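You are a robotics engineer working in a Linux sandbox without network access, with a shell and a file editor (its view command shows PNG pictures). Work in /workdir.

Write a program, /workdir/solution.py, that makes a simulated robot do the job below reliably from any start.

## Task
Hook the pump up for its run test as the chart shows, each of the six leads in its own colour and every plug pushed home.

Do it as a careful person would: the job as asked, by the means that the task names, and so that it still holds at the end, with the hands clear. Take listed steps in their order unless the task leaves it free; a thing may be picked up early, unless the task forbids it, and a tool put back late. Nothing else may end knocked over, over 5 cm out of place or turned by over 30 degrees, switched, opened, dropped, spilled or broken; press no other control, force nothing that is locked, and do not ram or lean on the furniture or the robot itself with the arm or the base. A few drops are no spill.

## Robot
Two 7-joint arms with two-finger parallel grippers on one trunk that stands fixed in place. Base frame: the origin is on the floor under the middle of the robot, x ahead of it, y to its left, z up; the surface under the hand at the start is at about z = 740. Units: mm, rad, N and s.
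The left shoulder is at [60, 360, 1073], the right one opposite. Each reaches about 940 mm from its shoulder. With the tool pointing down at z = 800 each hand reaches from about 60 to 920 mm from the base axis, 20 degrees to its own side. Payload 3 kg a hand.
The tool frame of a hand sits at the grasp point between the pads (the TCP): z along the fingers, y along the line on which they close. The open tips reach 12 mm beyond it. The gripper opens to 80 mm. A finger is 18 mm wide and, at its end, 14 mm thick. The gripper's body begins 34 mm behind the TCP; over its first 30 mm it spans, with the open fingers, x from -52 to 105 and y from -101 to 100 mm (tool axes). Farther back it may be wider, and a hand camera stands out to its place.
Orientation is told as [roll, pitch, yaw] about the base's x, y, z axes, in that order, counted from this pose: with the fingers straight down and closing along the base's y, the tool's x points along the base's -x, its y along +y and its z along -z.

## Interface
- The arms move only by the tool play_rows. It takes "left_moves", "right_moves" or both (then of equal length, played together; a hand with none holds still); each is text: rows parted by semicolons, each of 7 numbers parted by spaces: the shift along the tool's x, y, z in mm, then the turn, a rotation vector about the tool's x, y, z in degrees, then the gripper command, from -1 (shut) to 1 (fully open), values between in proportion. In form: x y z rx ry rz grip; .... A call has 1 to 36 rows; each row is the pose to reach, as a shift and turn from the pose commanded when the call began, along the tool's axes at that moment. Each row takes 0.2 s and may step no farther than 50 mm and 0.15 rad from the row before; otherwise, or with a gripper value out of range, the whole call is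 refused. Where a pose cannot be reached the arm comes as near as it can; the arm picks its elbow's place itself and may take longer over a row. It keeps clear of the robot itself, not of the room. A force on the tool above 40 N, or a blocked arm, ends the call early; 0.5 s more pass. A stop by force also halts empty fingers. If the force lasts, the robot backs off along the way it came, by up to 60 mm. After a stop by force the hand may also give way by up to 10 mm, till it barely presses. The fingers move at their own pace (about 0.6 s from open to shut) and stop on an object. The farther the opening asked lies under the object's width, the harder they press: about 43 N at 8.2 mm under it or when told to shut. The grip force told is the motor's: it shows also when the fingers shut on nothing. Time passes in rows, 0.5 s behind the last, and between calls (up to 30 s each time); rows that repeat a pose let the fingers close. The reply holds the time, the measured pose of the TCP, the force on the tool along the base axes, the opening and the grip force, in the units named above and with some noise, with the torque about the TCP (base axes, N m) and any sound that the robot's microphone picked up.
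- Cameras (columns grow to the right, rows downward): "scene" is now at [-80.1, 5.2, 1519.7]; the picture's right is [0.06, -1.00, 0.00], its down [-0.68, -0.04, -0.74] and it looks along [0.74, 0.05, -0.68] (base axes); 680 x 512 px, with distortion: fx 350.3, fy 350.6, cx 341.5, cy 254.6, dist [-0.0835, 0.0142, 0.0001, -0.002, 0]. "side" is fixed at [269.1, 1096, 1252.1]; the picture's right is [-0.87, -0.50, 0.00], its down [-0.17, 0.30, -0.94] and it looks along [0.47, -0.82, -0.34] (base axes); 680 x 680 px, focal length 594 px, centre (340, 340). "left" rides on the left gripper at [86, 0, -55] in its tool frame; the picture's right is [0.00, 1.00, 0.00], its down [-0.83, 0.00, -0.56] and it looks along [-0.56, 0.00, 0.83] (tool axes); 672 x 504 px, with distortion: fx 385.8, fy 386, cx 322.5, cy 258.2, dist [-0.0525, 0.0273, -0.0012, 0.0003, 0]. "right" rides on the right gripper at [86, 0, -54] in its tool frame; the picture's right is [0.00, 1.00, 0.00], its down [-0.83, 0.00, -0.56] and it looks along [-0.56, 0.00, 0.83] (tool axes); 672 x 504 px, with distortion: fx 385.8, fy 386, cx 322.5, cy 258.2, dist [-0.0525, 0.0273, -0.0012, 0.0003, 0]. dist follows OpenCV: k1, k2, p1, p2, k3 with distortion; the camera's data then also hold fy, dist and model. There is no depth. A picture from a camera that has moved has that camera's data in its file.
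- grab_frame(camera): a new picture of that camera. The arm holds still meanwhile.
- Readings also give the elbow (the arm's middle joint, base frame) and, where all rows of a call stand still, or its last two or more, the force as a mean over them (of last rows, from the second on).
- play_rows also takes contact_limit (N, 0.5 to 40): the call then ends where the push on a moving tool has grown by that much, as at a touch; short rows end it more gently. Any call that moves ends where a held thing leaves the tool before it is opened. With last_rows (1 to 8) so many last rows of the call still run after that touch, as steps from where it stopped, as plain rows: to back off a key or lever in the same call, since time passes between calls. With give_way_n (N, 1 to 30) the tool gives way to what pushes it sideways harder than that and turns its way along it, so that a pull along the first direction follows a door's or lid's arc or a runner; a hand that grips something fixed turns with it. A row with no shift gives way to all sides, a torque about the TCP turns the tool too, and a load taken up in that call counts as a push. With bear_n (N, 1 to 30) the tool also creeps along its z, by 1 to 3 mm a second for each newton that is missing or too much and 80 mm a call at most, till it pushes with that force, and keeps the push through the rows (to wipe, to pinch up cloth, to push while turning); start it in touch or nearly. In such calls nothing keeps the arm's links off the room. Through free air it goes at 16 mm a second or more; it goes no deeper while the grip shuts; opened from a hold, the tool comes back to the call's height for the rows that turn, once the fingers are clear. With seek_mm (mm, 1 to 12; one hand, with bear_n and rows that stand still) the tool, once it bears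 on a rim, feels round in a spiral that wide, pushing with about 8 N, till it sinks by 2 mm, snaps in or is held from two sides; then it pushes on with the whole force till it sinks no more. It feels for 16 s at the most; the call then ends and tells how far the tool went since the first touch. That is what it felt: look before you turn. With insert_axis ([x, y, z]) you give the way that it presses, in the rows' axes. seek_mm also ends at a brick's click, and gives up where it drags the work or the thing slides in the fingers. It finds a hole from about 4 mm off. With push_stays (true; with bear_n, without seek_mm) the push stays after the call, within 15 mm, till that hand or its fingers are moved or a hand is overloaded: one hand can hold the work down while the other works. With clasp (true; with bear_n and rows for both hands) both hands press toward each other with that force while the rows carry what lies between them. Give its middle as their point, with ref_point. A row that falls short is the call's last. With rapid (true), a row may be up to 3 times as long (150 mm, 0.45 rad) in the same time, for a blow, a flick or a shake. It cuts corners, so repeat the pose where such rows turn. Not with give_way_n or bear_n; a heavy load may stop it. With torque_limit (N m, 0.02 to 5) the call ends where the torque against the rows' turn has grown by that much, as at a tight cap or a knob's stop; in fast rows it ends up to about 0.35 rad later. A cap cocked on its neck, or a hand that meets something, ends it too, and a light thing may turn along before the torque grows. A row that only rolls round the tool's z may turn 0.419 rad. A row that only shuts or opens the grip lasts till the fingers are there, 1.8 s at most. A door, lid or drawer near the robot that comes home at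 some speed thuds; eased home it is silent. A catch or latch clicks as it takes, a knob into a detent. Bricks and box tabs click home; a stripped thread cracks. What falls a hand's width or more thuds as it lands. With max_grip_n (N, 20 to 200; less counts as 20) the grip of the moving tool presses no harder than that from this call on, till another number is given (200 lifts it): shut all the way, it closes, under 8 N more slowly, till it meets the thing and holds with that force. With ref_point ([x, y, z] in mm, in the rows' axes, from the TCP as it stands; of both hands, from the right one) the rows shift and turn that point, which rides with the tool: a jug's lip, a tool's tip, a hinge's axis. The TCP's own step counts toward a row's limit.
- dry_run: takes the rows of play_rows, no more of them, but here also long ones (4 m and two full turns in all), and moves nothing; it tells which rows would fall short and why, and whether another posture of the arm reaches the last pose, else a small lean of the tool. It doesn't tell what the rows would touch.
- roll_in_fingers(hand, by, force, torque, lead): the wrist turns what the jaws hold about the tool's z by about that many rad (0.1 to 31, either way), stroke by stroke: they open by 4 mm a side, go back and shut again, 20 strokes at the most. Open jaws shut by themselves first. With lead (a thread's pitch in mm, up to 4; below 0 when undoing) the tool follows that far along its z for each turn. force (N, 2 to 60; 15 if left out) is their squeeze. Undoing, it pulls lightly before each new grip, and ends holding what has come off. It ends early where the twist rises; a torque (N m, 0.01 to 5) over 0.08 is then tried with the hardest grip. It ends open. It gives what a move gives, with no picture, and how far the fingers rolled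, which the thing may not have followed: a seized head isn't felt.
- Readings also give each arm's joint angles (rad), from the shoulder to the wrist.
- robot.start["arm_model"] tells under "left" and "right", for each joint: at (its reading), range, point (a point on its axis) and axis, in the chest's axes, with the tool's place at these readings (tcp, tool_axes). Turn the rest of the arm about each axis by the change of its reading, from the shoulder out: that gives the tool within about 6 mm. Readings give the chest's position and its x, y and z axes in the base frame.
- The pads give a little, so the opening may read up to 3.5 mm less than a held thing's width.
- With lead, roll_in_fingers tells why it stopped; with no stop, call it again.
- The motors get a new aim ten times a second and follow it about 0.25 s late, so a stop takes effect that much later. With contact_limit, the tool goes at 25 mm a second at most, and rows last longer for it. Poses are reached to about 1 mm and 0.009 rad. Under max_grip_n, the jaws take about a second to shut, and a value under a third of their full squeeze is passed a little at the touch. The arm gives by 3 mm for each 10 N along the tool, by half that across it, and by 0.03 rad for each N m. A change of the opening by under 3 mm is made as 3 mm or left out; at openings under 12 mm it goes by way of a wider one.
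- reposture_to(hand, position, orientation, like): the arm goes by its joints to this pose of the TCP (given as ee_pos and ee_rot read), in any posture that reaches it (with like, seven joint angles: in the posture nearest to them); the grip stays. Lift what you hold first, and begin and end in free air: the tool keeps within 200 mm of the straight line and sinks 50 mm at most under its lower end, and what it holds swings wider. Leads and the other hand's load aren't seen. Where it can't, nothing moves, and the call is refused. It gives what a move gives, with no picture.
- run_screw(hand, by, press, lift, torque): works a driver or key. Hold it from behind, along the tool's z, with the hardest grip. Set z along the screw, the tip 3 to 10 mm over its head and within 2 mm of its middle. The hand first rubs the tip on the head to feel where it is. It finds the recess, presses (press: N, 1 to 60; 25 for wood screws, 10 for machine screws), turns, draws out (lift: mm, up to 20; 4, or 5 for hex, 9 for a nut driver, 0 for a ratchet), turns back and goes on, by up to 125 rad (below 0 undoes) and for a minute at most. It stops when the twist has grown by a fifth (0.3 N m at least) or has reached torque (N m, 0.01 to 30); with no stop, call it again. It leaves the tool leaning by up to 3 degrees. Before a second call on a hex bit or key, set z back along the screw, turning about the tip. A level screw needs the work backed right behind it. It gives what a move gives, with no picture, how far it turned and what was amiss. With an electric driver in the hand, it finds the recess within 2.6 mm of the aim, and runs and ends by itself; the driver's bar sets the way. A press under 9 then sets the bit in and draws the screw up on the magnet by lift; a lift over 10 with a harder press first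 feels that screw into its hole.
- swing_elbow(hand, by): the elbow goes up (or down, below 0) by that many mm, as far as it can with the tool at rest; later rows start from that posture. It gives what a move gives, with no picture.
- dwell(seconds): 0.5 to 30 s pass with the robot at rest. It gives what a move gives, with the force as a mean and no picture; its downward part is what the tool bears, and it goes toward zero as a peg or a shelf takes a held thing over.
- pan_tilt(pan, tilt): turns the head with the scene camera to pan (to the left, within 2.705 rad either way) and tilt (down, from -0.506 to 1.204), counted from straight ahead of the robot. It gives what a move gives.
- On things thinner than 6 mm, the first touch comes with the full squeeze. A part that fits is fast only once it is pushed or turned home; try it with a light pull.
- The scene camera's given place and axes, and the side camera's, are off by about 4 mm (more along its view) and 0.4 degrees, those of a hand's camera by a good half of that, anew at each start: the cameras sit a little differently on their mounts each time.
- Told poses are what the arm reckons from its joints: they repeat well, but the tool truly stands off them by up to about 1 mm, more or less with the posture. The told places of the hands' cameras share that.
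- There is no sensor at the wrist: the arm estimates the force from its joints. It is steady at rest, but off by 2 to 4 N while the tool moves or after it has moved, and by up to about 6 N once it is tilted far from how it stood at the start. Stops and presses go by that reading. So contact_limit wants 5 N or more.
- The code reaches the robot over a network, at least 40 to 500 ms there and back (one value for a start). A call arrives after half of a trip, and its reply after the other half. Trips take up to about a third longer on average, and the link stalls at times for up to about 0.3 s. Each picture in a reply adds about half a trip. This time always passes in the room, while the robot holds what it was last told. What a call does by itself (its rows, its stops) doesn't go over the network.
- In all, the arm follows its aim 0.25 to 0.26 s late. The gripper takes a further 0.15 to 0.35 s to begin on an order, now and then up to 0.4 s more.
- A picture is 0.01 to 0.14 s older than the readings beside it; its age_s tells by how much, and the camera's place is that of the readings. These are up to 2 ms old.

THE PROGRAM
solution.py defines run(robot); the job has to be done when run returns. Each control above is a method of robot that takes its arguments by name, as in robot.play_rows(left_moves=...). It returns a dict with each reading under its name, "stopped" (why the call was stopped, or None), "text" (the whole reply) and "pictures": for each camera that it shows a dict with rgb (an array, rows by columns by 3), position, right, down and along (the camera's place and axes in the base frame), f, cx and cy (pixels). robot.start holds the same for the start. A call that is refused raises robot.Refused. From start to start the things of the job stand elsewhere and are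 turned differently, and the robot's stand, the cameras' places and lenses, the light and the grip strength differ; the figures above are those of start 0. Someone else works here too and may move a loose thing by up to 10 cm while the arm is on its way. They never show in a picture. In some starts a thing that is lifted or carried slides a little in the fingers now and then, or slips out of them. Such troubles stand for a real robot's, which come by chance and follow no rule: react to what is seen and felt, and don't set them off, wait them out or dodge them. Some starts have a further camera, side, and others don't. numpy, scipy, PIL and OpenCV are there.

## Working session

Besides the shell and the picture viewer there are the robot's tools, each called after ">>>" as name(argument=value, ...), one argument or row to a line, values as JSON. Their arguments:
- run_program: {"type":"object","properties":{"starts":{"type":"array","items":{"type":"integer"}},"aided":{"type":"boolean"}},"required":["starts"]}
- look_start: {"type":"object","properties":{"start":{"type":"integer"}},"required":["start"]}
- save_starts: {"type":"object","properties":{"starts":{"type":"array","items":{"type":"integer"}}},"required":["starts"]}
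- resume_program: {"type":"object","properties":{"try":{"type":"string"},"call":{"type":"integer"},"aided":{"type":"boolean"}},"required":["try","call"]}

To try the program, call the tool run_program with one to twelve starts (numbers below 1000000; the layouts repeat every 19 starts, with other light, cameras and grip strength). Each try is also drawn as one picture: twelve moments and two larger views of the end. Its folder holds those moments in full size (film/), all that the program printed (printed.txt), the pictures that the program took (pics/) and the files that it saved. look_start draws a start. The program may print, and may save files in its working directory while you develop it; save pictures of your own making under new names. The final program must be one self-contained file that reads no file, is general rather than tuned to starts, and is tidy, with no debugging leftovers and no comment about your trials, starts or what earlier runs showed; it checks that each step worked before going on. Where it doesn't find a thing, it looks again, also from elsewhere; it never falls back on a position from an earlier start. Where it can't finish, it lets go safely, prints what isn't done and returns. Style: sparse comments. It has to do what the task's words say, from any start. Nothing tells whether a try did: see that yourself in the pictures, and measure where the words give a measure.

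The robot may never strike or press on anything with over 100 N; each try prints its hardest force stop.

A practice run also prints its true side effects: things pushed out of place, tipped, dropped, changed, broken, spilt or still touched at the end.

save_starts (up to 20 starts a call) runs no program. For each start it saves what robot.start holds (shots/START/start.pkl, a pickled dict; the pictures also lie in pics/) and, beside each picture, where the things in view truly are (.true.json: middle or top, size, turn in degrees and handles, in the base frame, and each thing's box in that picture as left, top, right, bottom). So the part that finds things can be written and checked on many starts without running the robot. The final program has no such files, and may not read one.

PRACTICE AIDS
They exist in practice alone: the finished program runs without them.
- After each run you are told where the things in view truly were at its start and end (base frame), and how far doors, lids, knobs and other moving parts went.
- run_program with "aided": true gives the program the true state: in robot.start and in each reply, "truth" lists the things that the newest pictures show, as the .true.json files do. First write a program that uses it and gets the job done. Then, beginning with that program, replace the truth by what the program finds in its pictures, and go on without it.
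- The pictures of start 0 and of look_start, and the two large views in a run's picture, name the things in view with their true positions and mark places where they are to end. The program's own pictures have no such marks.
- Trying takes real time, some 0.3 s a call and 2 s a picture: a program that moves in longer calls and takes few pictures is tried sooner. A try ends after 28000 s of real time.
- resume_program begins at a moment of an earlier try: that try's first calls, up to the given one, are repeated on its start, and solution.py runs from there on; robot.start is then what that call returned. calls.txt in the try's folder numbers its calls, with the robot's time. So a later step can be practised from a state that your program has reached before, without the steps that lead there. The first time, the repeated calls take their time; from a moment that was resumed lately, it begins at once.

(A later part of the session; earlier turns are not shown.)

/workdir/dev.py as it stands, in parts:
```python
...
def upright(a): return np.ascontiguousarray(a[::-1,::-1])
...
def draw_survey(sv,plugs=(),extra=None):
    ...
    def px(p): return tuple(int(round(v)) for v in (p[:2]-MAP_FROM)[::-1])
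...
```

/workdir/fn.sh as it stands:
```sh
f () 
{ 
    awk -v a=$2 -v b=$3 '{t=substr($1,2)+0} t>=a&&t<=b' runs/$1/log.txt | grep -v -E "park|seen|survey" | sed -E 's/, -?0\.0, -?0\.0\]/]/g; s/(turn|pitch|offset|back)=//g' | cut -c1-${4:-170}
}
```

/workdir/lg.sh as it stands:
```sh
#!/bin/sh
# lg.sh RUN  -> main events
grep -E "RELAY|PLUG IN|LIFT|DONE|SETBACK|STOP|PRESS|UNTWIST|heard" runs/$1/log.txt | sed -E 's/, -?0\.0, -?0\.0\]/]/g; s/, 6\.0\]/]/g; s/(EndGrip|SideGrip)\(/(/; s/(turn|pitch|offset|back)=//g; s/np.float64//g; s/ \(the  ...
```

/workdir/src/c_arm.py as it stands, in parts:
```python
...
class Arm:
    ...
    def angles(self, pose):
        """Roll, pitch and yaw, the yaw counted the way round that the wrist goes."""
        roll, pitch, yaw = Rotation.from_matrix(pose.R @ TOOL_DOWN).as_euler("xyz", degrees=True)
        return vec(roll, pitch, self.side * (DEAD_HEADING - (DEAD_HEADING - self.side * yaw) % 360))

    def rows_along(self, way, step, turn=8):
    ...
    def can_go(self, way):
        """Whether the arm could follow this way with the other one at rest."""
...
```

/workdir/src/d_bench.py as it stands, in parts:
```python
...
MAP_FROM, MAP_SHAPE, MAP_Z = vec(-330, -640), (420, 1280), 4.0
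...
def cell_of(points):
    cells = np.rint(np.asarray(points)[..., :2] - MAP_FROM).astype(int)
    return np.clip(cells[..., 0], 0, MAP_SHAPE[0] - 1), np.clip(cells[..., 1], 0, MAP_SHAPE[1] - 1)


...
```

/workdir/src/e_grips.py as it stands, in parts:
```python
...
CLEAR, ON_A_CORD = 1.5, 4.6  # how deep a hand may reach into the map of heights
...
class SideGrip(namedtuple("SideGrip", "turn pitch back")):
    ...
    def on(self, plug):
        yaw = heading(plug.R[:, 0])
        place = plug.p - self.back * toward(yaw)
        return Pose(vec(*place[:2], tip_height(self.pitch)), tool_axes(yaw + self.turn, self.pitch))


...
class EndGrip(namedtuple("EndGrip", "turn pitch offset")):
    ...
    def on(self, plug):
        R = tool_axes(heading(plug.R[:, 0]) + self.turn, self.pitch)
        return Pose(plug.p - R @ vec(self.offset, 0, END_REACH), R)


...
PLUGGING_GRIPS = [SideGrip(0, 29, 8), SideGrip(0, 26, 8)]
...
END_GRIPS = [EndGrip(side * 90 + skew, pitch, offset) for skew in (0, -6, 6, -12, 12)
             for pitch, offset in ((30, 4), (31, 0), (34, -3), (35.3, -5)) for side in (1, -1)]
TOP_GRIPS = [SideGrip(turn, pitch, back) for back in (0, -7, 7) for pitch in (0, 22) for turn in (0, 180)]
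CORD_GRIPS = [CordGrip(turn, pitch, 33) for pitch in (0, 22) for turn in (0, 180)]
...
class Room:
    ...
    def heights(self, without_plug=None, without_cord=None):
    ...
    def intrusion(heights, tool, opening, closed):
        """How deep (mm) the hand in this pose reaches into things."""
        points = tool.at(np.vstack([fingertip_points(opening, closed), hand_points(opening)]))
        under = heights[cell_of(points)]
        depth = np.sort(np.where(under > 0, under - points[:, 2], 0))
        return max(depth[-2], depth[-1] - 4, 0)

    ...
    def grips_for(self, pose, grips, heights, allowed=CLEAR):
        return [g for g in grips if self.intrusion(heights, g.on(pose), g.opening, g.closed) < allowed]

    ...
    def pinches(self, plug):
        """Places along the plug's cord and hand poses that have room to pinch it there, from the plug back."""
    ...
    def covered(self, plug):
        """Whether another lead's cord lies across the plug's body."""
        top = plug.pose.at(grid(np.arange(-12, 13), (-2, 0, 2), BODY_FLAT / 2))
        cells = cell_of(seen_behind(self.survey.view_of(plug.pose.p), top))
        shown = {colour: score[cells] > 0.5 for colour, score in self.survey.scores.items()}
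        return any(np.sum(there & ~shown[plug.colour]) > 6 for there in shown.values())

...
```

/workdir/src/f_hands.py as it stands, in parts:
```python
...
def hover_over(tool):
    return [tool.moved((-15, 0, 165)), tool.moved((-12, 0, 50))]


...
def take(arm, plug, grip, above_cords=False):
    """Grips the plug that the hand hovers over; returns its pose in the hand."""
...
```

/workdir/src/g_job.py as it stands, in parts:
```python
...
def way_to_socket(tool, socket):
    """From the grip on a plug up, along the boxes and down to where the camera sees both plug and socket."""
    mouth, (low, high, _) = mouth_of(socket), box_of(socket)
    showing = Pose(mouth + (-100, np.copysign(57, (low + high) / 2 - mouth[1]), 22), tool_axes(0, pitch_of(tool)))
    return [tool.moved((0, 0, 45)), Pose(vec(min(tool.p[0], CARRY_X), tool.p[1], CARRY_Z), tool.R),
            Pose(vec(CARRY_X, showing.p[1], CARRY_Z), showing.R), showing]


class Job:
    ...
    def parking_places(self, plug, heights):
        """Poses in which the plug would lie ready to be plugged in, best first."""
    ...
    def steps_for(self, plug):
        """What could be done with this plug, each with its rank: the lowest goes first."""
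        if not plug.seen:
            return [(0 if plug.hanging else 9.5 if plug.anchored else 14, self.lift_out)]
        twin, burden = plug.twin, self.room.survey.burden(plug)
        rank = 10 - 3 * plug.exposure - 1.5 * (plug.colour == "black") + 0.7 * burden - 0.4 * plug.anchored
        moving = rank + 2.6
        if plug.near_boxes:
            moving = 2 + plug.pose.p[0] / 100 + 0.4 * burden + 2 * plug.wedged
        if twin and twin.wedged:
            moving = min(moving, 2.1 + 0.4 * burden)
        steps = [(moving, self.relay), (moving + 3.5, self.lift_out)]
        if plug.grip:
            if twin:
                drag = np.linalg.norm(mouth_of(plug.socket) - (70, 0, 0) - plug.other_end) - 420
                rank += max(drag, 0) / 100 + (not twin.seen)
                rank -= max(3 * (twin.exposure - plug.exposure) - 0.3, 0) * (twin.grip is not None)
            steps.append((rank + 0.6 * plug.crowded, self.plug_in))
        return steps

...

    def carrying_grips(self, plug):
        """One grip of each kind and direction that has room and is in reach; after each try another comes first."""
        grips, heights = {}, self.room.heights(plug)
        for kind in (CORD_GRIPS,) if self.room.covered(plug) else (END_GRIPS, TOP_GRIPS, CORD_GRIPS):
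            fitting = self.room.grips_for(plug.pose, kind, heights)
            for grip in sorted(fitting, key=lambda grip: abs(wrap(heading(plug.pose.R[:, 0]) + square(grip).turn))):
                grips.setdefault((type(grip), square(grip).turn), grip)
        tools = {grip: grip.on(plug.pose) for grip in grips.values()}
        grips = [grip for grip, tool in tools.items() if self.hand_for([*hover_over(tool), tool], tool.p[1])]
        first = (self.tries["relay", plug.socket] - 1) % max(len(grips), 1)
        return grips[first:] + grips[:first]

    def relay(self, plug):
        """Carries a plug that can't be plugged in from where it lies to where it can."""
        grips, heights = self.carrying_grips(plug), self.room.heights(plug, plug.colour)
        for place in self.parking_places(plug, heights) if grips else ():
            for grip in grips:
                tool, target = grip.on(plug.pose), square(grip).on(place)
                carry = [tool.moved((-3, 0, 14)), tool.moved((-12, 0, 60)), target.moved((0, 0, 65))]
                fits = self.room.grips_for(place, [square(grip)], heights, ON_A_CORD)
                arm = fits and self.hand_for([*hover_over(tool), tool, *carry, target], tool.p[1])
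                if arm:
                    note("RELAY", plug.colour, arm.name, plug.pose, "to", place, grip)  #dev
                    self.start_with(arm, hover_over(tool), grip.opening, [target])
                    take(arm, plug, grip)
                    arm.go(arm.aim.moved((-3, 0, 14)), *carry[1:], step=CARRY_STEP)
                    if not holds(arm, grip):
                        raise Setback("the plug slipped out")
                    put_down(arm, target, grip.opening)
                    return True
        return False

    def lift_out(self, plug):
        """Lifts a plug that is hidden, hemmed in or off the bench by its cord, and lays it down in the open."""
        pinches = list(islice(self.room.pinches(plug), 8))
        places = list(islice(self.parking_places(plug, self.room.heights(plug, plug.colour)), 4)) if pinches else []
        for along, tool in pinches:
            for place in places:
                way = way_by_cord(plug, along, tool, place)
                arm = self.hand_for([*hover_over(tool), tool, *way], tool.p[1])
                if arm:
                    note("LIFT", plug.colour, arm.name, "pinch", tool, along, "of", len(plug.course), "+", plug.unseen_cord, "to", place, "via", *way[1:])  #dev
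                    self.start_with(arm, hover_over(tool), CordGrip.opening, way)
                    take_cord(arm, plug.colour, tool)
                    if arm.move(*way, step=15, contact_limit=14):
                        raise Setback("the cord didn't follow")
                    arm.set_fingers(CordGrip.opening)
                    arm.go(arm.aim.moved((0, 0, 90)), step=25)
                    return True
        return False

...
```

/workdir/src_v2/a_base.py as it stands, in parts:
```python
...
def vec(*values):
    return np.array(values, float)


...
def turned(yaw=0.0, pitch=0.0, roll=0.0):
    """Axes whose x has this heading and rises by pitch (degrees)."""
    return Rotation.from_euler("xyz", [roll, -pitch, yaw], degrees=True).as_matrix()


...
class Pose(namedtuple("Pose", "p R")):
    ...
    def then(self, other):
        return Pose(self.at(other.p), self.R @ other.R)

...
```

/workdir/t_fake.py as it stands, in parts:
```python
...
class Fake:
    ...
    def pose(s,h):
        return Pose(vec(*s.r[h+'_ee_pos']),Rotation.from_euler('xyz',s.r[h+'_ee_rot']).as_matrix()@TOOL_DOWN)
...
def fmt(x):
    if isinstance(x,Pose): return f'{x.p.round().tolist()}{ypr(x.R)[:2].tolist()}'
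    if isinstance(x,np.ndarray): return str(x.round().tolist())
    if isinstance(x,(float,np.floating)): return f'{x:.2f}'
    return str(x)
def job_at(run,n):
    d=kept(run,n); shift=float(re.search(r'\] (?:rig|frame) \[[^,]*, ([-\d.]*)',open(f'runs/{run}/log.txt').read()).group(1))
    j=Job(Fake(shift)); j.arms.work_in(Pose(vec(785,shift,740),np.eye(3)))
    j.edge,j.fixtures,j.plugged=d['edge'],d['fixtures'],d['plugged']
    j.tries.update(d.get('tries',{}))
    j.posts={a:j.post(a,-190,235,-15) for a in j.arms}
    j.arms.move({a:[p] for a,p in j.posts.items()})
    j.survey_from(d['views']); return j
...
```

```bash
cd /workdir; cat > t_a.py <<'E'
from t_fake import *
dev.note=lambda *a: print('   ',*map(fmt,a))
j=job_at('012_start18',2)
p=[p for p in j.plugs if p.socket=='pump U2'][0]
print(j.carrying_grips(p))
print(list(map(fmt,j.parking_places(p,j.room.heights(p,p.colour)))))
place=Pose(vec(-160,-300,6),turned(-84)); tool=PLUGGING_GRIPS[0].on(place)
way=[*hover_over(tool),tool,*way_to_socket(tool,p.socket)]
arm=j.arms.both[1]
print([j.room.intrusion(j.room.tall,r,37,0) for r in arm.rows_along(way,25,10)], arm.can_go(way))
print(fmt(arm.aim))
E
python3 t_a.py; ./lg.sh 012_start18 | head -8
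```

```text
[EndGrip(turn=90, pitch=30, offset=4)]
       park [-118.0, -264.0, 6.0][-84.0, -0.0] 2.42 2
       park [-148.0, -276.0, 6.0][-84.0, -0.0] 2.85 2
       park [-118.0, -348.0, 6.0][-84.0, -0.0] 3.95 2
       park [-118.0, -384.0, 6.0][-84.0, -0.0] 4.28 2
       park [-148.0, -348.0, 6.0][-84.0, -0.0] 4.57 2
       park [-136.0, -408.0, 6.0][-84.0, -0.0] 4.70 2
       park [-118.0, -492.0, 6.0][-84.0, -0.0] 4.75 2
       park [-118.0, -456.0, 6.0][-84.0, -0.0] 4.75 2
       park [-148.0, -492.0, 6.0][-84.0, -0.0] 4.80 2
       park [-148.0, -456.0, 6.0][-84.0, -0.0] 4.86 2
       park [-154.0, -384.0, 6.0][-84.0, -0.0] 4.86 2
       park [-190.0, -192.0, 6.0][-84.0, -0.0] 5.06 2
[]
[np.float64(0.0), np.float64(0.0), np.float64(0.0), np.float64(0.0), np.float64(0.0), np.float64(0.0), np.float64(0.0), np.float64(0.0), np.float64(0.0), np.float64(0.0), np.float64(0.0), np.float64(0.0), np.float64(0.0), np.float64(0.0), np.float64(0.0), np.float64(0.0), np.float64(0.0), np.float64(0.0), np.float64(0.0), np.float64(0.0), np.float64(0.0), np.float64(0.0), np.float64(0.0), np.float64(0.0), np.float64(0.0), np.float64(0.0), np.float64(0.0), np.float64(0.0), np.float64(0.0), np.float64(0.0), np.float64(0.0), np.float64(0.0), np.float64(0.0)] False
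[-122.0, -235.0, 275.0][180.0, 15.0]
[7s c10] RELAY blue right [-74.2, -280.8][-95.1] to [-118.0, -264.0][-84.0] (90, 30, 4)
[32s c26] RELAY red right [-66.2, -364.2][-95.7] to [-154.0, -276.0][-84.0] (90, 30, 4)
[58s c43] RELAY blue left [-19.5, 259.1][84.5] to [-118.0, 300.0][84.0] (-90, 31, 0)
[84s c60] RELAY red left [-8.3, 177.4][82.5] to [-184.0, 156.0][84.0] (-90, 35.3, -5)
[98s c67] SETBACK the fingers didn't close on the plug
[104s c74] RELAY red left [-8.1, 177.3][82.5] to [-184.0, 156.0][84.0] (-90, 35.3, -5)
[119s c81] SETBACK the fingers didn't close on the plug
[130s c90] RELAY red right [-7.7, 176.4][82.5] to [-184.0, 156.0][84.0] (-90, 35.3, -5)
```

```bash
cd /workdir; ./lg.sh 012_start18 | grep -E "PLUG IN|PULL" | head -20; cat t_ik.py | head -50; grep -c "dry:" runs/012_start18/log.txt;  grep "dry:" runs/012_start18/log.txt | cut -c1-220 | head -8
```

```text
[218s c137] PLUG IN blue tester N left [-116.3, 298.1][82.9] (30, 8) 
[264s c163] PLUG IN blue pump U2 right [-118.6, -244.1][-90.8] (29, 8) 
[304s c186] PLUG IN yellow capacitor C1 right [-207.0, -288.9][-90.2] (29, 8) crowded
[348s c211] PLUG IN yellow tester AUX left [-203.2, 253.6][91.1] (33, 11) 
[387s c233] PLUG IN red pump U1 right [-185.9, -335.6][23.5] (29, 8) crowded
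[402s c244] PLUG IN green tester PE right [-164.2, 362.8][88.4] (33, 11) 
[462s c279] PLUG IN green pump PE right [-161.7, -177.9][-82.9] (29, 8) crowded
[498s c302] PLUG IN black pump Z2 right [-200.9, -366.4][-94.5] (29, 8) 
[584s c353] PLUG IN red tester L right [-213.4, -276.8][45.9] (33, 11) 
[629s c376] PLUG IN red pump U1 right [-107.8, -282.8][-77.5] (29, 8) 
[712s c425] PLUG IN black tester COM left [-170.7, 227.6][79.8] (33, 11) 
[752s c448] PLUG IN black pump Z2 right [-139.2, -202.0][-36.6] (29, 8) 
[879s c525] PLUG IN white pump Z1 right [-175.2, 0.8][-114.6] (29, 8) crowded
[915s c543] PLUG IN white capacitor C2 right [-149.7, 289.4][88.4] (29, 8) 
[957s c565] PLUG IN white pump Z1 right [-97.1, -182.1][0.8] (29, 8) 
[988s c584] PLUG IN white pump Z1 right [-102.1, -204.5][-18.1] (29, 8) 
from dev import *
st=pickle.load(open('shots/0/start.pkl','rb'))
class Kin:
    def __init__(s,m,chest):
        s.at=np.array(m['at']); s.rng=np.array(m['range']); s.pt=np.array(m['point'])+chest; s.ax=unit(np.array(m['axis'])); s.tool=Pose(np.array(m['tcp'])+chest,np.array(m['tool_axes']).T)
    def fk(s,q):
        T=ORIGIN; J=[];P=[]
        for p,a,d in zip(s.pt,s.ax,q-s.at):
            P.append(T.at(p)); J.append(T.R@a)
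            R=Rotation.from_rotvec(a*d).as_matrix(); T=T.then(Pose(p-R@p,R))
        T=T.then(s.tool); J=np.array(J);P=np.array(P)
        return T,np.vstack([np.cross(J,T.p-P).T/300,J.T]),P
    def ik(s,goal,q=None,j3=0.0,limit=False):
        q=(s.at if q is None else q).copy(); q[2]=j3
        for it in range(60):
            T,J,P=s.fk(q); e=np.append((goal.p-T.p)/300,Rotation.from_matrix(goal.R@T.R.T).as_rotvec())
            if np.abs(e).max()<1e-3: break
            J[:,2]=0
            dq=J.T@np.linalg.solve(J@J.T+1e-3*np.eye(6),e); q+=dq*min(1,.4/np.abs(dq).max())
        return q,np.abs(e).max()<3e-3,P
L=Kin(st['arm_model']['left'],vec(0,0,1073))
if __name__=='__main__':
    print('side grip, left arm, j3=0: max heading by (x rig, y base)')
    for x in (-220,-160,-115,-40):
        row=[]
        for y in (-200,-100,0,100,200,300,400,500):
            q=None;best=None
            for h in range(0,140,3):
                q,ok,_=L.ik(Pose(vec(785+x,y,755),tool_axes(h,30)),q)
                if ok and q[6]<L.rng[6,1] and q[3]>0.45: best=h
            row.append(best)
        print(x,row)
    print('socket poses: j4 (elbow bend; straight 0.47)')
    for y in (-250,-200,-150,-100,-50,0,100,266,366):
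        q,ok,P=L.ik(Pose(vec(763,y,790),tool_axes(0,31))); print(y,ok,q.round(2),np.linalg.norm(P[5]-P[0]).round())
    for pitch,x,z in ((-22,-150,340),(-10,-215,350),(-5,-235,340),(0,-260,340)):
        print('post',pitch,x,z,[ (y,int(np.linalg.norm(L.ik(camera_over(785+x,y,740+z,pitch))[2][5]-L.pt[0]))) for y in (-75,0,100,225,350,500)])
18
[58s c42]    dry: right hand would fall short: row 2, 3, 4, 5, 6, 7, 8 (row 2: the arm would meet the other arm; short by 97.0 mm and 0.157 rad; another posture of the 
[84s c59]    dry: right hand would fall short: row 2, 3, 4, 5, 6 (row 2: the arm would meet the other arm; short by 19.0 mm and 0.035 rad; another posture of the arm re
[104s c73]    dry: right hand would fall short: row 2, 3, 4, 5, 6 (row 2: the arm would meet the other arm; short by 20.0 mm and 0.035 rad; another posture of the arm re
[218s c133]    dry: right hand would fall short: row 2, 3, 4, 5, 6, 7 (row 2: the arm would meet the other arm; short by 205.0 mm and 0.524 rad; another posture of the ar
[218s c134]    dry: right hand would fall short: row 7 (row 7: the arm would meet the other arm; short by 13.0 mm and 0.0 rad; another posture of the arm reaches the last
[218s c135]    dry: left hand would fall short: row 11 (row 11: the arm is stretched; short by 6.0 mm and 0.0 rad; no clear posture reaches the last pose from here)
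[218s c136]    dry: right hand would fall short: row 2, 3, 4, 5, 6, 7 (row 2: the arm would meet the other arm; short by 33.0 mm and 0.105 rad; another posture of the arm
[348s c210]    dry: right hand would fall short: row 11 (row 11: the arm would meet the other arm; short by 33.0 mm and 0.0 rad; no clear posture reaches the last pose fr
```

```bash
cd /workdir; cat >> t_a.py <<'E'
q=None
for r in arm.rows_along(way,400,50):
    q,ok,_=j.arms.robot.kin['right'].ik(j.arms.frame.then(r),q); print(fmt(r),ok,q.round(2))
print([arm.angles(p)[2] for p in way])
E
python3 t_a.py | tail -12
```

```text
[np.float64(0.0), np.float64(0.0), np.float64(0.0), np.float64(0.0), np.float64(0.0), np.float64(0.0), np.float64(0.0), np.float64(0.0), np.float64(0.0), np.float64(0.0), np.float64(0.0), np.float64(0.0), np.float64(0.0), np.float64(0.0), np.float64(0.0), np.float64(0.0), np.float64(0.0), np.float64(0.0), np.float64(0.0), np.float64(0.0), np.float64(0.0), np.float64(0.0), np.float64(0.0), np.float64(0.0), np.float64(0.0), np.float64(0.0), np.float64(0.0), np.float64(0.0), np.float64(0.0), np.float64(0.0), np.float64(0.0), np.float64(0.0), np.float64(0.0)] False
[-122.0, -235.0, 275.0][180.0, 15.0]
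[-149.0, -264.0, 227.0][138.0, -7.0] True [-0.33  0.25  0.    2.05 -0.07  0.73  0.45]
[-176.0, -292.0, 180.0][96.0, -29.0] True [-0.33  0.3   0.    2.15 -0.83  0.64  1.79]
[-173.0, -292.0, 65.0][96.0, -29.0] True [-0.36  0.56  0.    2.07 -1.06  0.52  2.04]
[-161.0, -292.0, 15.0][96.0, -29.0] True [-0.36  0.7   0.    1.97 -1.12  0.5   2.12]
[-161.0, -292.0, 60.0][96.0, -29.0] True [-0.35  0.59  0.    2.02 -1.04  0.53  2.03]
[-161.0, -292.0, 92.0][96.0, -29.0] True [-0.34  0.52  0.    2.05 -0.97  0.56  1.96]
[-139.0, -251.0, 92.0][138.0, -29.0] True [-0.4   0.52  0.    2.1  -1.32  0.17  1.61]
[-118.0, -209.0, 92.0][180.0, -29.0] False [-0.44  0.6   0.    2.14 -1.03 -0.21  0.64]
[-100.0, -209.0, 64.0][180.0, -29.0] False [-0.42  0.69  0.    2.05 -0.98 -0.2   0.61]
[np.float64(-83.99999999999999), np.float64(-83.99999999999999), np.float64(-83.99999999999999), np.float64(-83.99999999999999), np.float64(-83.99999999999999), np.float64(-0.0), np.float64(-0.0)]
```

```bash
cd /workdir; python3 - <<'E'
s=open('t_ik.py').read()
s=s.replace(".copy(); q[2]=j3",".copy()").replace("            J[:,2]=0\n","            J[:,2]*=0.5\n").replace("dq=J.T@np.linalg.solve(J@J.T+1e-3*np.eye(6),e);","dq=J.T@np.linalg.solve(J@J.T+2e-4*np.eye(6),e); dq[2]*=.5;")
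open('t_ik.py','w').write(s)
E
python3 t_fake.py 012_start18 2 4; for n in $(grep -o "survey [0-9]*" runs/012_start0/log.txt | tail -1 | cut -d' ' -f2); do python3 t_fake.py 012_start0 $n 3; done;  python3 t_fake.py 012_start5 2 4
```

```text
survey 0.9591302871704102
choices 0.0016472339630126953
1.3 relay blue [-74.0, -281.0, 6.0][-95.1, -0.0] pump U2
    RELAY blue right [-74.0, -281.0, 6.0][-95.1, -0.0] to [-118.0, -264.0, 6.0][-84.0, -0.0] EndGrip(turn=90, pitch=30, offset=4)
    -> began 0.5s dry 3
1.3 relay red [-66.0, -364.0, 6.0][-95.6, 0.0] pump U1
    RELAY red right [-66.0, -364.0, 6.0][-95.6, 0.0] to [-148.0, -480.0, 6.0][-84.0, -0.0] EndGrip(turn=90, pitch=30, offset=4)
    -> began 0.5s dry 8
1.8 relay blue [-19.0, 267.0, 6.0][83.8, -0.0] tester N
    RELAY blue right [-19.0, 267.0, 6.0][83.8, -0.0] to [-124.0, 264.0, 6.0][84.0, -0.0] EndGrip(turn=-90, pitch=31, offset=0)
    -> began 0.4s dry 3
3.9 relay red [-7.0, 184.0, 6.0][83.4, 0.0] tester L
    RELAY red right [-7.0, 184.0, 6.0][83.4, 0.0] to [-124.0, 264.0, 6.0][84.0, -0.0] EndGrip(turn=-84, pitch=35.3, offset=-5)
    -> began 0.4s dry 3
survey 0.45900869369506836
choices 0.0003256797790527344
9.2 relay white [-129.0, -135.0, 6.0][-126.8, -0.0] pump Z1
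    -> False 0.0s dry 0
12.7 lift_out white [-129.0, -135.0, 6.0][-126.8, -0.0] pump Z1
    -> False 0.0s dry 0
survey 0.9298257827758789
choices 0.0015501976013183594
1.0 relay black [-101.0, 297.0, 6.0][97.7, -0.0] tester COM
    RELAY black left [-101.0, 297.0, 6.0][97.7, -0.0] to [-167.0, 276.0, 6.0][84.0, -0.0] EndGrip(turn=-90, pitch=30, offset=4)
    -> began 0.5s dry 5
1.3 relay white [-74.0, -260.0, 6.0][-91.7, -0.0] pump Z1
    RELAY white right [-74.0, -260.0, 6.0][-91.7, -0.0] to [-137.0, -252.0, 6.0][-84.0, -0.0] EndGrip(turn=90, pitch=30, offset=4)
    -> began 0.4s dry 3
1.7 relay white [-35.0, 293.0, 6.0][90.2, 0.0] capacitor C2
    RELAY white left [-35.0, 293.0, 6.0][90.2, 0.0] to [-167.0, 276.0, 6.0][84.0, -0.0] EndGrip(turn=-90, pitch=30, offset=4)
    -> began 0.4s dry 4
1.7 relay black [-47.0, -249.0, 6.0][-96.6, -0.0] pump Z2
    RELAY black right [-47.0, -249.0, 6.0][-96.6, -0.0] to [-137.0, -252.0, 6.0][-84.0, -0.0] EndGrip(turn=90, pitch=30, offset=4)
    -> began 0.3s dry 3
```

```bash
cd /workdir; cat > t_room.py <<'E'
from t_fake import *
def room_picture(run,n,socket=None,zoom=3,half=(110,170)):
    j=job_at(run,n); p=[p for p in j.plugs if socket in (None,p.socket)][0]
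    h=j.room.heights(p); a=draw_survey(j.room.survey,j.room.plugs,lambda im,px:[cv2.circle(im,px(q),1,(255,255,0),-1) for q in p.course[::8]])
    b=upright(cv2.applyColorMap(np.clip(h*16,0,255).astype(np.uint8),cv2.COLORMAP_JET))
    c=np.array(MAP_SHAPE)-1-np.array(cell_of(p.pose.p)); crop=lambda im: cv2.resize(im[max(c[0]-half[0],0):c[0]+half[0],max(c[1]-half[1],0):c[1]+half[1]],None,fx=zoom,fy=zoom,interpolation=cv2.INTER_NEAREST)
    print('covered',j.room.covered(p),'course',len(p.course),'grip',p.grip)
    for kind in (PLUGGING_GRIPS,END_GRIPS,TOP_GRIPS,CORD_GRIPS): print([round(float(j.room.intrusion(h,g.on(p.pose),g.opening,g.closed)),1) for g in kind][:14])
    cv2.imwrite('v/a.png',np.hstack([crop(a),crop(b)])); return j,p
if __name__=='__main__':
    j,p=room_picture(sys.argv[1],int(sys.argv[2]),sys.argv[3] if len(sys.argv)>3 else None,2)
    print([(k,fmt(t)) for k,t in islice(j.room.pinches(p),4)])
E
python3 t_room.py 012_start0 $(grep -o "survey [0-9]*" runs/012_start0/log.txt | tail -1 | cut -d' ' -f2)
```

```text
covered True course 100 grip None
[27.6, 20.9]
[0.0, 23.4, 0.0, 30.2, 0.0, 42.3, 0.0, 46.3, 0.0, 26.0, 0.0, 34.2, 0.0, 42.3]
[4.0, 4.0, 6.4, 0.0, 0.0, 0.0, 0.0, 0.0, 4.0, 4.0, 10.4, 0.7]
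[4.0, 4.0, 21.9, 4.1]
[]
```

View /workdir/v/a.png

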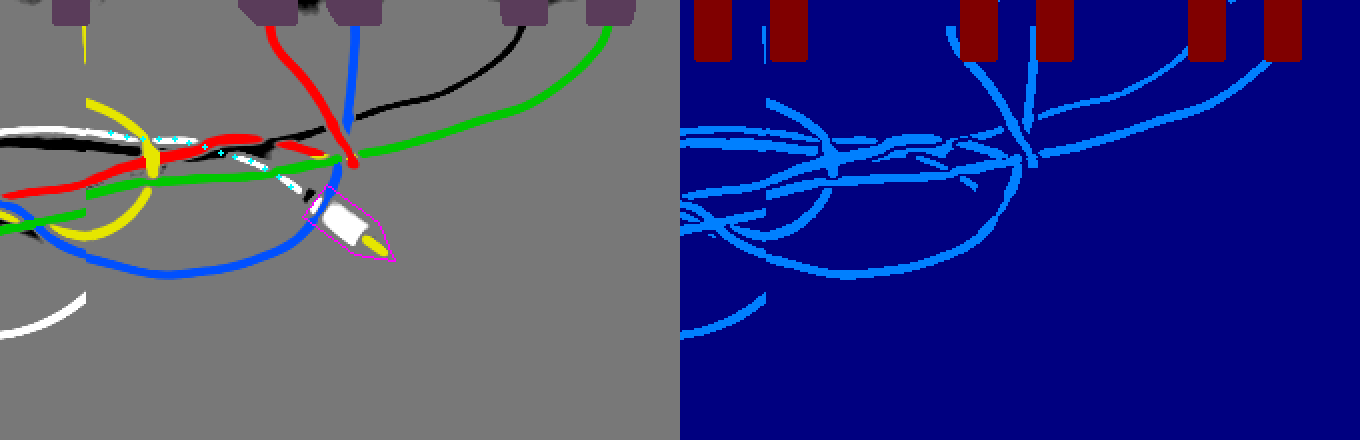

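```bash
cd /workdir; python3 - <<'E'
def sub(path, old, new):
    s=open(path).read(); assert s.count(old)==1,(path,old,s.count(old)); open(path,'w').write(s.replace(old,new))
sub('src/e_grips.py','for back in (0, -7, 7) for pitch in (0, 22)','for back in (0, -7, 7, -13, 13) for pitch in (0, 22)')
J='src/g_job.py'
sub(J,'''    def carrying_grips(self, plug):''','''    def carrying_grips(self, plug, allowed):''')
sub(J,'''        for kind in (CORD_GRIPS,) if self.room.covered(plug) else (END_GRIPS, TOP_GRIPS, CORD_GRIPS):
            fitting = self.room.grips_for(plug.pose, kind, heights)
''','''        for kind in [] if self.room.covered(plug) else END_GRIPS, TOP_GRIPS, CORD_GRIPS if allowed == CLEAR else []:
            fitting = self.room.grips_for(plug.pose, kind, heights, allowed)
''')
sub(J,'''        first = (self.tries["relay", plug.socket] - 1) % max(len(grips), 1)
''','''        first = (self.tries["relay", plug.socket] + self.tries["relay_over_cords", plug.socket] - 1) % max(len(grips), 1)
''')
sub(J,'''    def relay(self, plug):
        """Carries a plug that can't be plugged in from where it lies to where it can."""
        grips, heights = self.carrying_grips(plug), self''','''    def relay(self, plug, allowed=CLEAR):
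        """Carries a plug that can't be plugged in from where it lies to where it can."""
        grips, heights = self.carrying_grips(plug, allowed), self''')
sub(J,'''                    take(arm, plug, grip)
''','''                    take(arm, plug, grip, allowed > CLEAR and isinstance(grip, SideGrip))
''')
sub(J,'''    def lift_out(self, plug):''','''    def relay_over_cords(self, plug):
        return self.relay(plug, ON_A_CORD)

    def lift_out(self, plug):''')
sub(J,'''steps = [(moving, self.relay), (moving + 3.5, self.lift_out)]''','''steps = [(moving, self.relay), (moving + 3, self.relay_over_cords), (moving + 3.5, self.lift_out)]''')
E
python3 t_fake.py 012_start0 $(grep -o "survey [0-9]*" runs/012_start0/log.txt | tail -1 | cut -d' ' -f2) 3; ./build.sh dev
```

```text
survey 0.45222902297973633
choices 0.000278472900390625
9.2 relay white [-129.0, -135.0, 6.0][-126.8, -0.0] pump Z1
    RELAY white right [-129.0, -135.0, 6.0][-126.8, -0.0] to [-167.0, -264.0, 6.0][-84.0, -0.0] SideGrip(turn=180, pitch=22, back=0)
    -> began 0.2s dry 4
12.2 relay_over_cords white [-129.0, -135.0, 6.0][-126.8, -0.0] pump Z1
    RELAY white right [-129.0, -135.0, 6.0][-126.8, -0.0] to [-167.0, -264.0, 6.0][-84.0, -0.0] SideGrip(turn=0, pitch=0, back=0)
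    -> began 0.2s dry 4
12.7 lift_out white [-129.0, -135.0, 6.0][-126.8, -0.0] pump Z1
    -> False 0.0s dry 0
```

>>> run_program(
  starts=[0,4,11,18],
)

```text
start 0: the program ran to its end; ended at 944 s after 516 calls; force stops 0; side effects: none; picture: runs/016_start0/film.png
truly, at the start (base frame, mm): red test lead middle [734.0, -70.0, 744.0]; red test plug middle [754.0, 209.0, 746.0], turned -1.0 degrees; red test plug middle [714.0, -348.0, 746.0], turned 175.0 degrees; blue test lead middle [750.0, 48.0, 743.0]; blue test plug middle [731.0, 326.0, 746.0], turned 2.0 degrees; blue test plug middle [771.0, -230.0, 746.0], turned -177.0 degrees; green test lead middle [619.0, 114.0, 743.0]; green test plug middle [620.0, 394.0, 746.0], turned 0.0 degrees; green test plug middle [619.0, -165.0, 746.0], turned 180.0 degrees; yellow test lead middle [588.0, -33.0, 743.0]; yellow test plug middle [572.0, 246.0, 746.0], turned 3.0 degrees; yellow test plug middle [604.0, -312.0, 746.0], turned -177.0 degrees; white test lead middle [712.0, 120.0, 743.0]; white test plug middle [749.0, 397.0, 746.0], turned -7.0 degrees; white test plug middle [674.0, -156.0, 746.0], turned 172.0 degrees; black test lead middle [677.0, 24.0, 744.0]
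truly, at the end (base frame, mm): red test lead middle [676.0, 26.0, 756.0]; red test plug middle [774.0, 190.0, 782.0], turned 90.0 degrees; red test plug middle [775.0, -114.0, 782.0], turned -90.0 degrees; blue test lead middle [670.0, 18.0, 758.0]; blue test plug middle [774.0, 152.0, 782.0], turned -90.0 degrees; blue test plug middle [774.0, -152.0, 782.0], turned -89.0 degrees; green test lead middle [682.0, -54.0, 761.0]; green test plug middle [774.0, 114.0, 782.0], turned -90.0 degrees; green test plug middle [774.0, -266.0, 782.0], turned -91.0 degrees; yellow test lead middle [663.0, 118.0, 762.0]; yellow test plug middle [774.0, 266.0, 782.0], turned -89.0 degrees; yellow test plug middle [774.0, 19.0, 782.0], turned -90.0 degrees; white test lead middle [683.0, -29.0, 761.0]; white test plug middle [774.0, -19.0, 782.0], turned 89.0 degrees; white test plug middle [774.0, -189.0, 782.0], turned 89.0 degrees; black test lead middle [699.0, 0.0, 760.0]
Trying anew: a hand fell short of its aim
Trying anew: stopped in row 4 (left hand): the held thing left the tool; the commanded pose is now the measured one
Trying anew: the plug sat badly in the fingers
Trying anew: the fingers didn't close on the cord
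Trying anew: the plug sat badly in the fingers
All six leads are plugged home.

start 4: the program ran to its end; ended at 686 s after 496 calls; force stops 1, the hardest at 40 N; side effects: hu yellow lead a on the floor; hu yellow lead b on the floor; picture: runs/016_start4/film.png
truly, at the start (base frame, mm): red test lead middle [757.0, -118.0, 743.0]; red test plug middle [737.0, 161.0, 746.0], turned 6.0 degrees; red test plug middle [770.0, -397.0, 746.0], turned -177.0 degrees; blue test lead middle [727.0, 97.0, 743.0]; blue test plug middle [730.0, 375.0, 746.0], turned -1.0 degrees; blue test plug middle [724.0, -181.0, 746.0], turned -177.0 degrees; green test lead middle [589.0, 57.0, 743.0]; green test plug middle [579.0, 335.0, 746.0], turned 2.0 degrees; green test plug middle [599.0, -222.0, 746.0], turned -179.0 degrees; yellow test lead middle [594.0, -158.0, 733.0]; yellow test plug middle [526.0, 7.0, 607.0], turned 14.0 degrees; yellow test plug middle [672.0, -415.0, 746.0], turned -171.0 degrees; white test lead middle [718.0, 162.0, 744.0]; white test plug middle [697.0, 440.0, 746.0], turned 3.0 degrees; white test plug middle [734.0, -112.0, 746.0], turned 171.0 degrees; black test lead middle [645.0, -46.0, 743.0]
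truly, at the end (base frame, mm): red test lead middle [674.0, 6.0, 760.0]; red test plug middle [774.0, 190.0, 782.0], turned -90.0 degrees; red test plug middle [775.0, -114.0, 782.0], turned -90.0 degrees; blue test lead middle [677.0, -12.0, 757.0]; blue test plug middle [774.0, 152.0, 782.0], turned -90.0 degrees; blue test plug middle [774.0, -152.0, 782.0], turned -89.0 degrees; green test lead middle [670.0, -68.0, 757.0]; green test plug middle [774.0, 114.0, 782.0], turned -90.0 degrees; green test plug middle [774.0, -266.0, 782.0], turned -90.0 degrees; yellow test lead middle [565.0, -471.0, 6.0]; yellow test plug middle [816.0, -553.0, 6.0], turned -89.0 degrees; yellow test plug middle [313.0, -389.0, 6.0], turned 93.0 degrees; white test lead middle [676.0, -53.0, 762.0]; white test plug middle [774.0, -19.0, 782.0], turned -90.0 degrees; white test plug middle [774.0, -190.0, 782.0], turned 92.0 degrees; black test lead middle [700.0, 0.0, 761.0]
Trying anew: the cord didn't follow
Trying anew: the cord didn't follow
Trying anew: the plug isn't where it was seen
Not done: yellow plug in tester AUX, yellow plug in capacitor C1

start 11: the program ran to its end; ended at 1257 s after 789 calls; force stops 0; side effects: none; picture: runs/016_start11/film.png
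truly, at the start (base frame, mm): red test lead middle [736.0, -68.0, 743.0]; red test plug middle [730.0, 211.0, 746.0], turned 1.0 degrees; red test plug middle [743.0, -348.0, 746.0], turned -179.0 degrees; blue test lead middle [748.0, 137.0, 743.0]; blue test plug middle [741.0, 417.0, 746.0], turned 1.0 degrees; blue test plug middle [755.0, -142.0, 746.0], turned -179.0 degrees; green test lead middle [608.0, 84.0, 743.0]; green test plug middle [602.0, 363.0, 746.0], turned 1.0 degrees; green test plug middle [614.0, -195.0, 746.0], turned -179.0 degrees; yellow test lead middle [579.0, -4.0, 743.0]; yellow test plug middle [580.0, 276.0, 746.0], turned 0.0 degrees; yellow test plug middle [578.0, -283.0, 746.0], turned 180.0 degrees; white test lead middle [681.0, 48.0, 743.0]; white test plug middle [699.0, 327.0, 746.0], turned -4.0 degrees; white test plug middle [663.0, -231.0, 746.0], turned 176.0 degrees; black test lead middle [725.0, -184.0, 744.0]
truly, at the end (base frame, mm): red test lead middle [729.0, -14.0, 777.0]; red test plug middle [774.0, 190.0, 782.0], turned -89.0 degrees; red test plug middle [774.0, -114.0, 782.0], turned -90.0 degrees; blue test lead middle [716.0, -17.0, 772.0]; blue test plug middle [774.0, 152.0, 782.0], turned 90.0 degrees; blue test plug middle [775.0, -152.0, 782.0], turned -90.0 degrees; green test lead middle [678.0, -75.0, 755.0]; green test plug middle [774.0, 114.0, 782.0], turned -90.0 degrees; green test plug middle [774.0, -266.0, 782.0], turned -90.0 degrees; yellow test lead middle [647.0, 114.0, 764.0]; yellow test plug middle [774.0, 267.0, 782.0], turned -92.0 degrees; yellow test plug middle [774.0, 19.0, 782.0], turned -90.0 degrees; white test lead middle [674.0, -37.0, 766.0]; white test plug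 middle [774.0, -19.0, 782.0], turned -90.0 degrees; white test plug middle [774.0, -190.0, 782.0], turned 90.0 degrees; black test lead middle [739.0, -1.0, 771.0]
Trying anew: the fingers didn't close on the plug
Trying anew: stopped in row 6 (left hand): the held thing left the tool; the commanded pose is now the measured one
Trying anew: the fingers didn't close on the cord
Trying anew: stopped in row 4 (left hand): the held thing left the tool; the commanded pose is now the measured one
Trying anew: the fingers didn't close on the plug
Trying anew: the fingers didn't close on the plug
Trying anew: the plug sat badly in the fingers
Trying anew: the cord isn't where it was seen
Trying anew: the plug isn't where it was seen
Trying anew: the plug isn't where it was seen
All six leads are plugged home.

start 18: the program ran to its end; ended at 886 s after 522 calls; force stops 0; side effects: none; picture: runs/016_start18/film.png
truly, at the start (base frame, mm): red test lead middle [747.0, -390.0, 743.0]; red test plug middle [776.0, -112.0, 746.0], turned -6.0 degrees; red test plug middle [718.0, -668.0, 746.0], turned 174.0 degrees; blue test lead middle [736.0, -307.0, 743.0]; blue test plug middle [764.0, -28.0, 746.0], turned -6.0 degrees; blue test plug middle [710.0, -585.0, 746.0], turned 174.0 degrees; green test lead middle [612.0, -212.0, 743.0]; green test plug middle [617.0, 67.0, 746.0], turned -1.0 degrees; green test plug middle [632.0, -488.0, 746.0], turned -164.0 degrees; yellow test lead middle [578.0, -313.0, 743.0]; yellow test plug middle [579.0, -34.0, 746.0], turned 0.0 degrees; yellow test plug middle [577.0, -593.0, 746.0], turned 180.0 degrees; white test lead middle [694.0, -152.0, 743.0]; white test plug middle [719.0, 127.0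, 746.0], turned -5.0 degrees; white test plug middle [666.0, -430.0, 746.0], turned 175.0 degrees; black test lead middle [611.0, -392.0, 743.0]
truly, at the end (base frame, mm): red test lead middle [662.0, -292.0, 762.0]; red test plug middle [774.0, -110.0, 782.0], turned 91.0 degrees; red test plug middle [772.0, -414.0, 782.0], turned 12.0 degrees; blue test lead middle [679.0, -312.0, 755.0]; blue test plug middle [773.0, -148.0, 782.0], turned -90.0 degrees; blue test plug middle [772.0, -452.0, 782.0], turned -90.0 degrees; green test lead middle [742.0, -358.0, 769.0]; green test plug middle [774.0, -186.0, 782.0], turned -90.0 degrees; green test plug middle [774.0, -566.0, 782.0], turned -91.0 degrees; yellow test lead middle [644.0, -182.0, 762.0]; yellow test plug middle [774.0, -34.0, 782.0], turned -90.0 degrees; yellow test plug middle [774.0, -281.0, 782.0], turned -90.0 degrees; white test lead middle [705.0, -326.0, 769.0]; white test plug middle [774.0, -319.0, 782.0], turned -90.0 degrees; white test plug middle [774.0, -490.0, 782.0], turned -90.0 degrees; black test lead middle [701.0, -300.0, 765.0]
Trying anew: stopped in row 7 (right hand): the held thing left the tool; the commanded pose is now the measured one
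All six leads are plugged home.
```

```bash
cd /workdir; ./lg.sh 016_start18 140; grep -E "look|inspect" runs/016_start18/log.txt | cut -c1-100
```

```text
[9s c12] RELAY blue right [-74.3, -281.0][-95.2] to [-118.0, -264.0][-84.0] (90, 30, 4)
[34s c35] RELAY red right [-65.8, -364.4][-95.8] to [-118.0, -492.0][-84.0] (90, 30, 4)
[63s c53] RELAY blue right [-19.7, 259.5][84.6] to [-118.0, 264.0][84.0] (-90, 31, 0)
[96s c74] LIFT red right pinch [-74.9, -190.6, 14.3][-136.7, -20.0, -180.0] 289 of 505 + 0 to [-136.0, -12.0][84.0] via [-74.9, -190.6, 287.
[147s c88] PLUG IN black pump Z2 right [-201.5, -366.1][-95.8] (0, 29, 8) 
[180s c105] DONE pump Z2 True
[183s c109] PLUG IN black tester COM right [-138.8, 165.8][82.1] (0, 33, 11) crowded
[202s c118]    STOP stopped in row 7 (right hand): the held thing left the tool
[204s c118] SETBACK stopped in row 7 (right hand): the held thing left the tool
[214s c124] PLUG IN red tester L right [-139.1, -27.2][-4.3] (0, 33, 11) 
[262s c149] DONE tester L True
[266s c153] PLUG IN green tester PE right [-164.0, 363.0][88.5] (0, 33, 11) 
[313s c177] DONE tester PE True
[316s c181] PLUG IN green pump PE right [-159.6, -179.6][-74.8] (0, 29, 8) crowded
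[365s c208] DONE pump PE True
[373s c215] PLUG IN black tester COM right [-153.2, 173.1][90.6] (0, 33, 11) 
[415s c235] DONE tester COM True
[422s c242] PLUG IN red pump U1 right [-107.5, -142.3][-11.8] (0, 29, 8) 
[457s c260] DONE pump U1 True
[460s c266] RELAY white right [-71.2, -121.9][-79.9] to [-148.0, -60.0][-84.0] (90, 30, 4)
[485s c282] PLUG IN white capacitor C2 right [-63.6, 416.4][84.1] (0, 29, 8) 
[524s c300] DONE capacitor C2 True
[528s c304] PLUG IN white pump Z1 right [-138.7, -62.6][-65.2] (0, 29, 8) 
[566s c323] DONE pump Z1 True
[569s c327] PLUG IN blue tester N right [-117.2, 262.3][83.7] (0, 33, 11) 
[605s c345] DONE tester N True
[609s c349] PLUG IN blue pump U2 right [-114.5, -268.6][-101.8] (0, 29, 8) 
[656s c375] DONE pump U2 True
[658s c379] PLUG IN yellow capacitor C1 right [-207.3, -289.0][-90.1] (0, 29, 8) 
[695s c397] DONE capacitor C1 True
[699s c401] PLUG IN yellow tester AUX right [-209.5, 252.9][91.1] (0, 33, 11) 
[735s c419] DONE tester AUX True
[762s c439] PRESS pump U2 12.90
[778s c450] PRESS pump U1 12.55
[821s c480] PRESS pump U2 13.46
[838s c491] PRESS pump U1 13.10
[747s c427] inspect 63 [2.5, 0.1, -0.0][-0.1, -0.0, -0.0] 1.00
[747s c427]   look tester L 16.22 0.76 True
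[747s c427]   look tester AUX 16.26 0.82 True
[747s c427]   look tester COM 16.05 0.55 True
[747s c427]   look tester PE 16.43 0.80 True
[747s c427]   look tester N 15.25 0.80 True
[753s c432] inspect 64 [1.6, -0.1, 0.5][-0.0, -0.0, 0.0] 1.00
[753s c432]   look capacitor C2 15.60 0.84 True
[753s c432]   look capacitor C1 16.21 0.78 True
[759s c437] inspect 65 [1.5, -0.0, 0.0][-0.0, -0.0, 0.0] 1.00
[759s c437]   look pump PE 16.03 0.83 True
[759s c437]   look pump U2 12.90 0.78 True
[759s c437]   look pump Z2 15.76 0.47 True
[759s c437]   look pump Z1 16.28 0.81 True
[759s c437]   look pump U1 12.55 0.76 True
[808s c468] inspect 67 [2.6, -0.0, -0.2][-0.1, -0.0, -0.0] 1.00
[808s c468]   look tester L 16.08 0.76 True
[808s c468]   look tester AUX 16.24 0.82 True
[808s c468]   look tester COM 16.09 0.54 True
[808s c468]   look tester PE 16.42 0.80 True
[808s c468]   look tester N 15.33 0.81 True
[814s c473] inspect 68 [1.7, -0.0, 0.6][-0.0, -0.0, 0.0] 1.00
[814s c473]   look capacitor C2 15.62 0.81 True
[814s c473]   look capacitor C1 16.16 0.77 True
[819s c478] inspect 69 [1.4, 0.4, -0.2][-0.0, -0.0, 0.0] 1.00
[819s c478]   look pump PE 16.01 0.83 True
[819s c478]   look pump U2 13.46 0.78 True
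[819s c478]   look pump Z2 18.56 0.44 True
[819s c478]   look pump Z1 16.37 0.80 True
[819s c478]   look pump U1 13.10 0.78 True
[869s c510] inspect 71 [2.6, -0.0, -0.3][-0.1, -0.0, -0.0] 1.00
[869s c510]   look tester L 16.25 0.76 True
[869s c510]   look tester AUX 16.25 0.82 True
[869s c510]   look tester COM 16.00 0.57 True
[869s c510]   look tester PE 16.38 0.80 True
[869s c510]   look tester N 15.22 0.81 True
[875s c515] inspect 72 [1.5, -0.1, 0.4][-0.0, -0.0, 0.0] 1.00
[875s c515]   look capacitor C2 15.60 0.84 True
[875s c515]   look capacitor C1 16.34 0.79 True
[880s c520] inspect 73 [1.4, 0.2, 0.0][-0.0, -0.0, 0.0] 1.00
[880s c520]   look pump PE 16.04 0.82 True
[880s c520]   look pump U2 13.49 0.80 True
[880s c520]   look pump Z2 15.79 0.44 True
[880s c520]   look pump Z1 16.27 0.79 True
[880s c520]   look pump U1 12.92 0.76 True
```

```bash
cd /workdir; . ./fn.sh; f 016_start4 0 140 260 | head -30
```

```text
[5s c6] frame [786.0, -1.8, 739.5][0.1] edge -244.00 1
[11s c17] LIFT yellow right pinch [-228.2, -47.5, 12.0][-63.4, -0.0, 180.0] 358 of 379 + 129.00 to [-120.0, 84.0, 6.0][84.0] via [-228.2, -47.5, 219.0][-63.4, -0.0, 180.0] [-124.7, 39.2, 213.0][-96.0, -0.0, -180.0] [-132.9, -38.5, 26.0][-96.0, -0.0, -180.0]
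[18s c20] cord 3 1.57 0
[25s c23] pinched 0.75 2.90
[30s c24] SETBACK the cord didn't follow
[51s c37] RELAY white right [-50.7, -107.5, 6.0][-98.8] to [-168.0, -96.0, 6.0][-84.0] EndGrip(90, 30, 4)
[58s c40] close 5 [-51.5, -106.8, 7.1][-98.8, -0.2, 7.3] 0.89 [-0.6, -0.9, 1.1]
[64s c43] took EndGrip(90, 30, 4) rest -0.45 z -0.15 gap 26.90 
[79s c58] RELAY blue right [-61.5, -176.3, 6.0][-86.3] to [-150.0, -180.0, 6.0][-84.0] EndGrip(90, 30, 4)
[84s c61] close 7 [-63.1, -175.3, 6.8][-86.7, 0.1, 0.2] 1.00 [-1.0, -1.5, 0.8]
[90s c64] took EndGrip(90, 30, 4) rest -0.22 z 0.08 gap 26.80 
[105s c82] RELAY blue left [-54.3, 352.0, 6.0][83.1] to [-120.0, 348.0, 6.0][84.0] EndGrip(-90, 30, 4)
[110s c85] close 9 [-55.1, 352.4, 6.8][82.4, -0.3, -8.3] 0.96 [0.3, 0.9, 0.8]
[116s c88] took EndGrip(-90, 30, 4) rest -0.42 z -0.32 gap 26.90 
[130s c103] RELAY red left [-47.7, 158.3, 6.0][95.0] to [-174.0, 144.0, 6.0][84.0] EndGrip(-90, 30, 4)
[136s c106] close 11 [-48.4, 159.3, 7.2][95.1, -0.2, 0.9] 0.97 [1.0, 0.6, 1.2]
```

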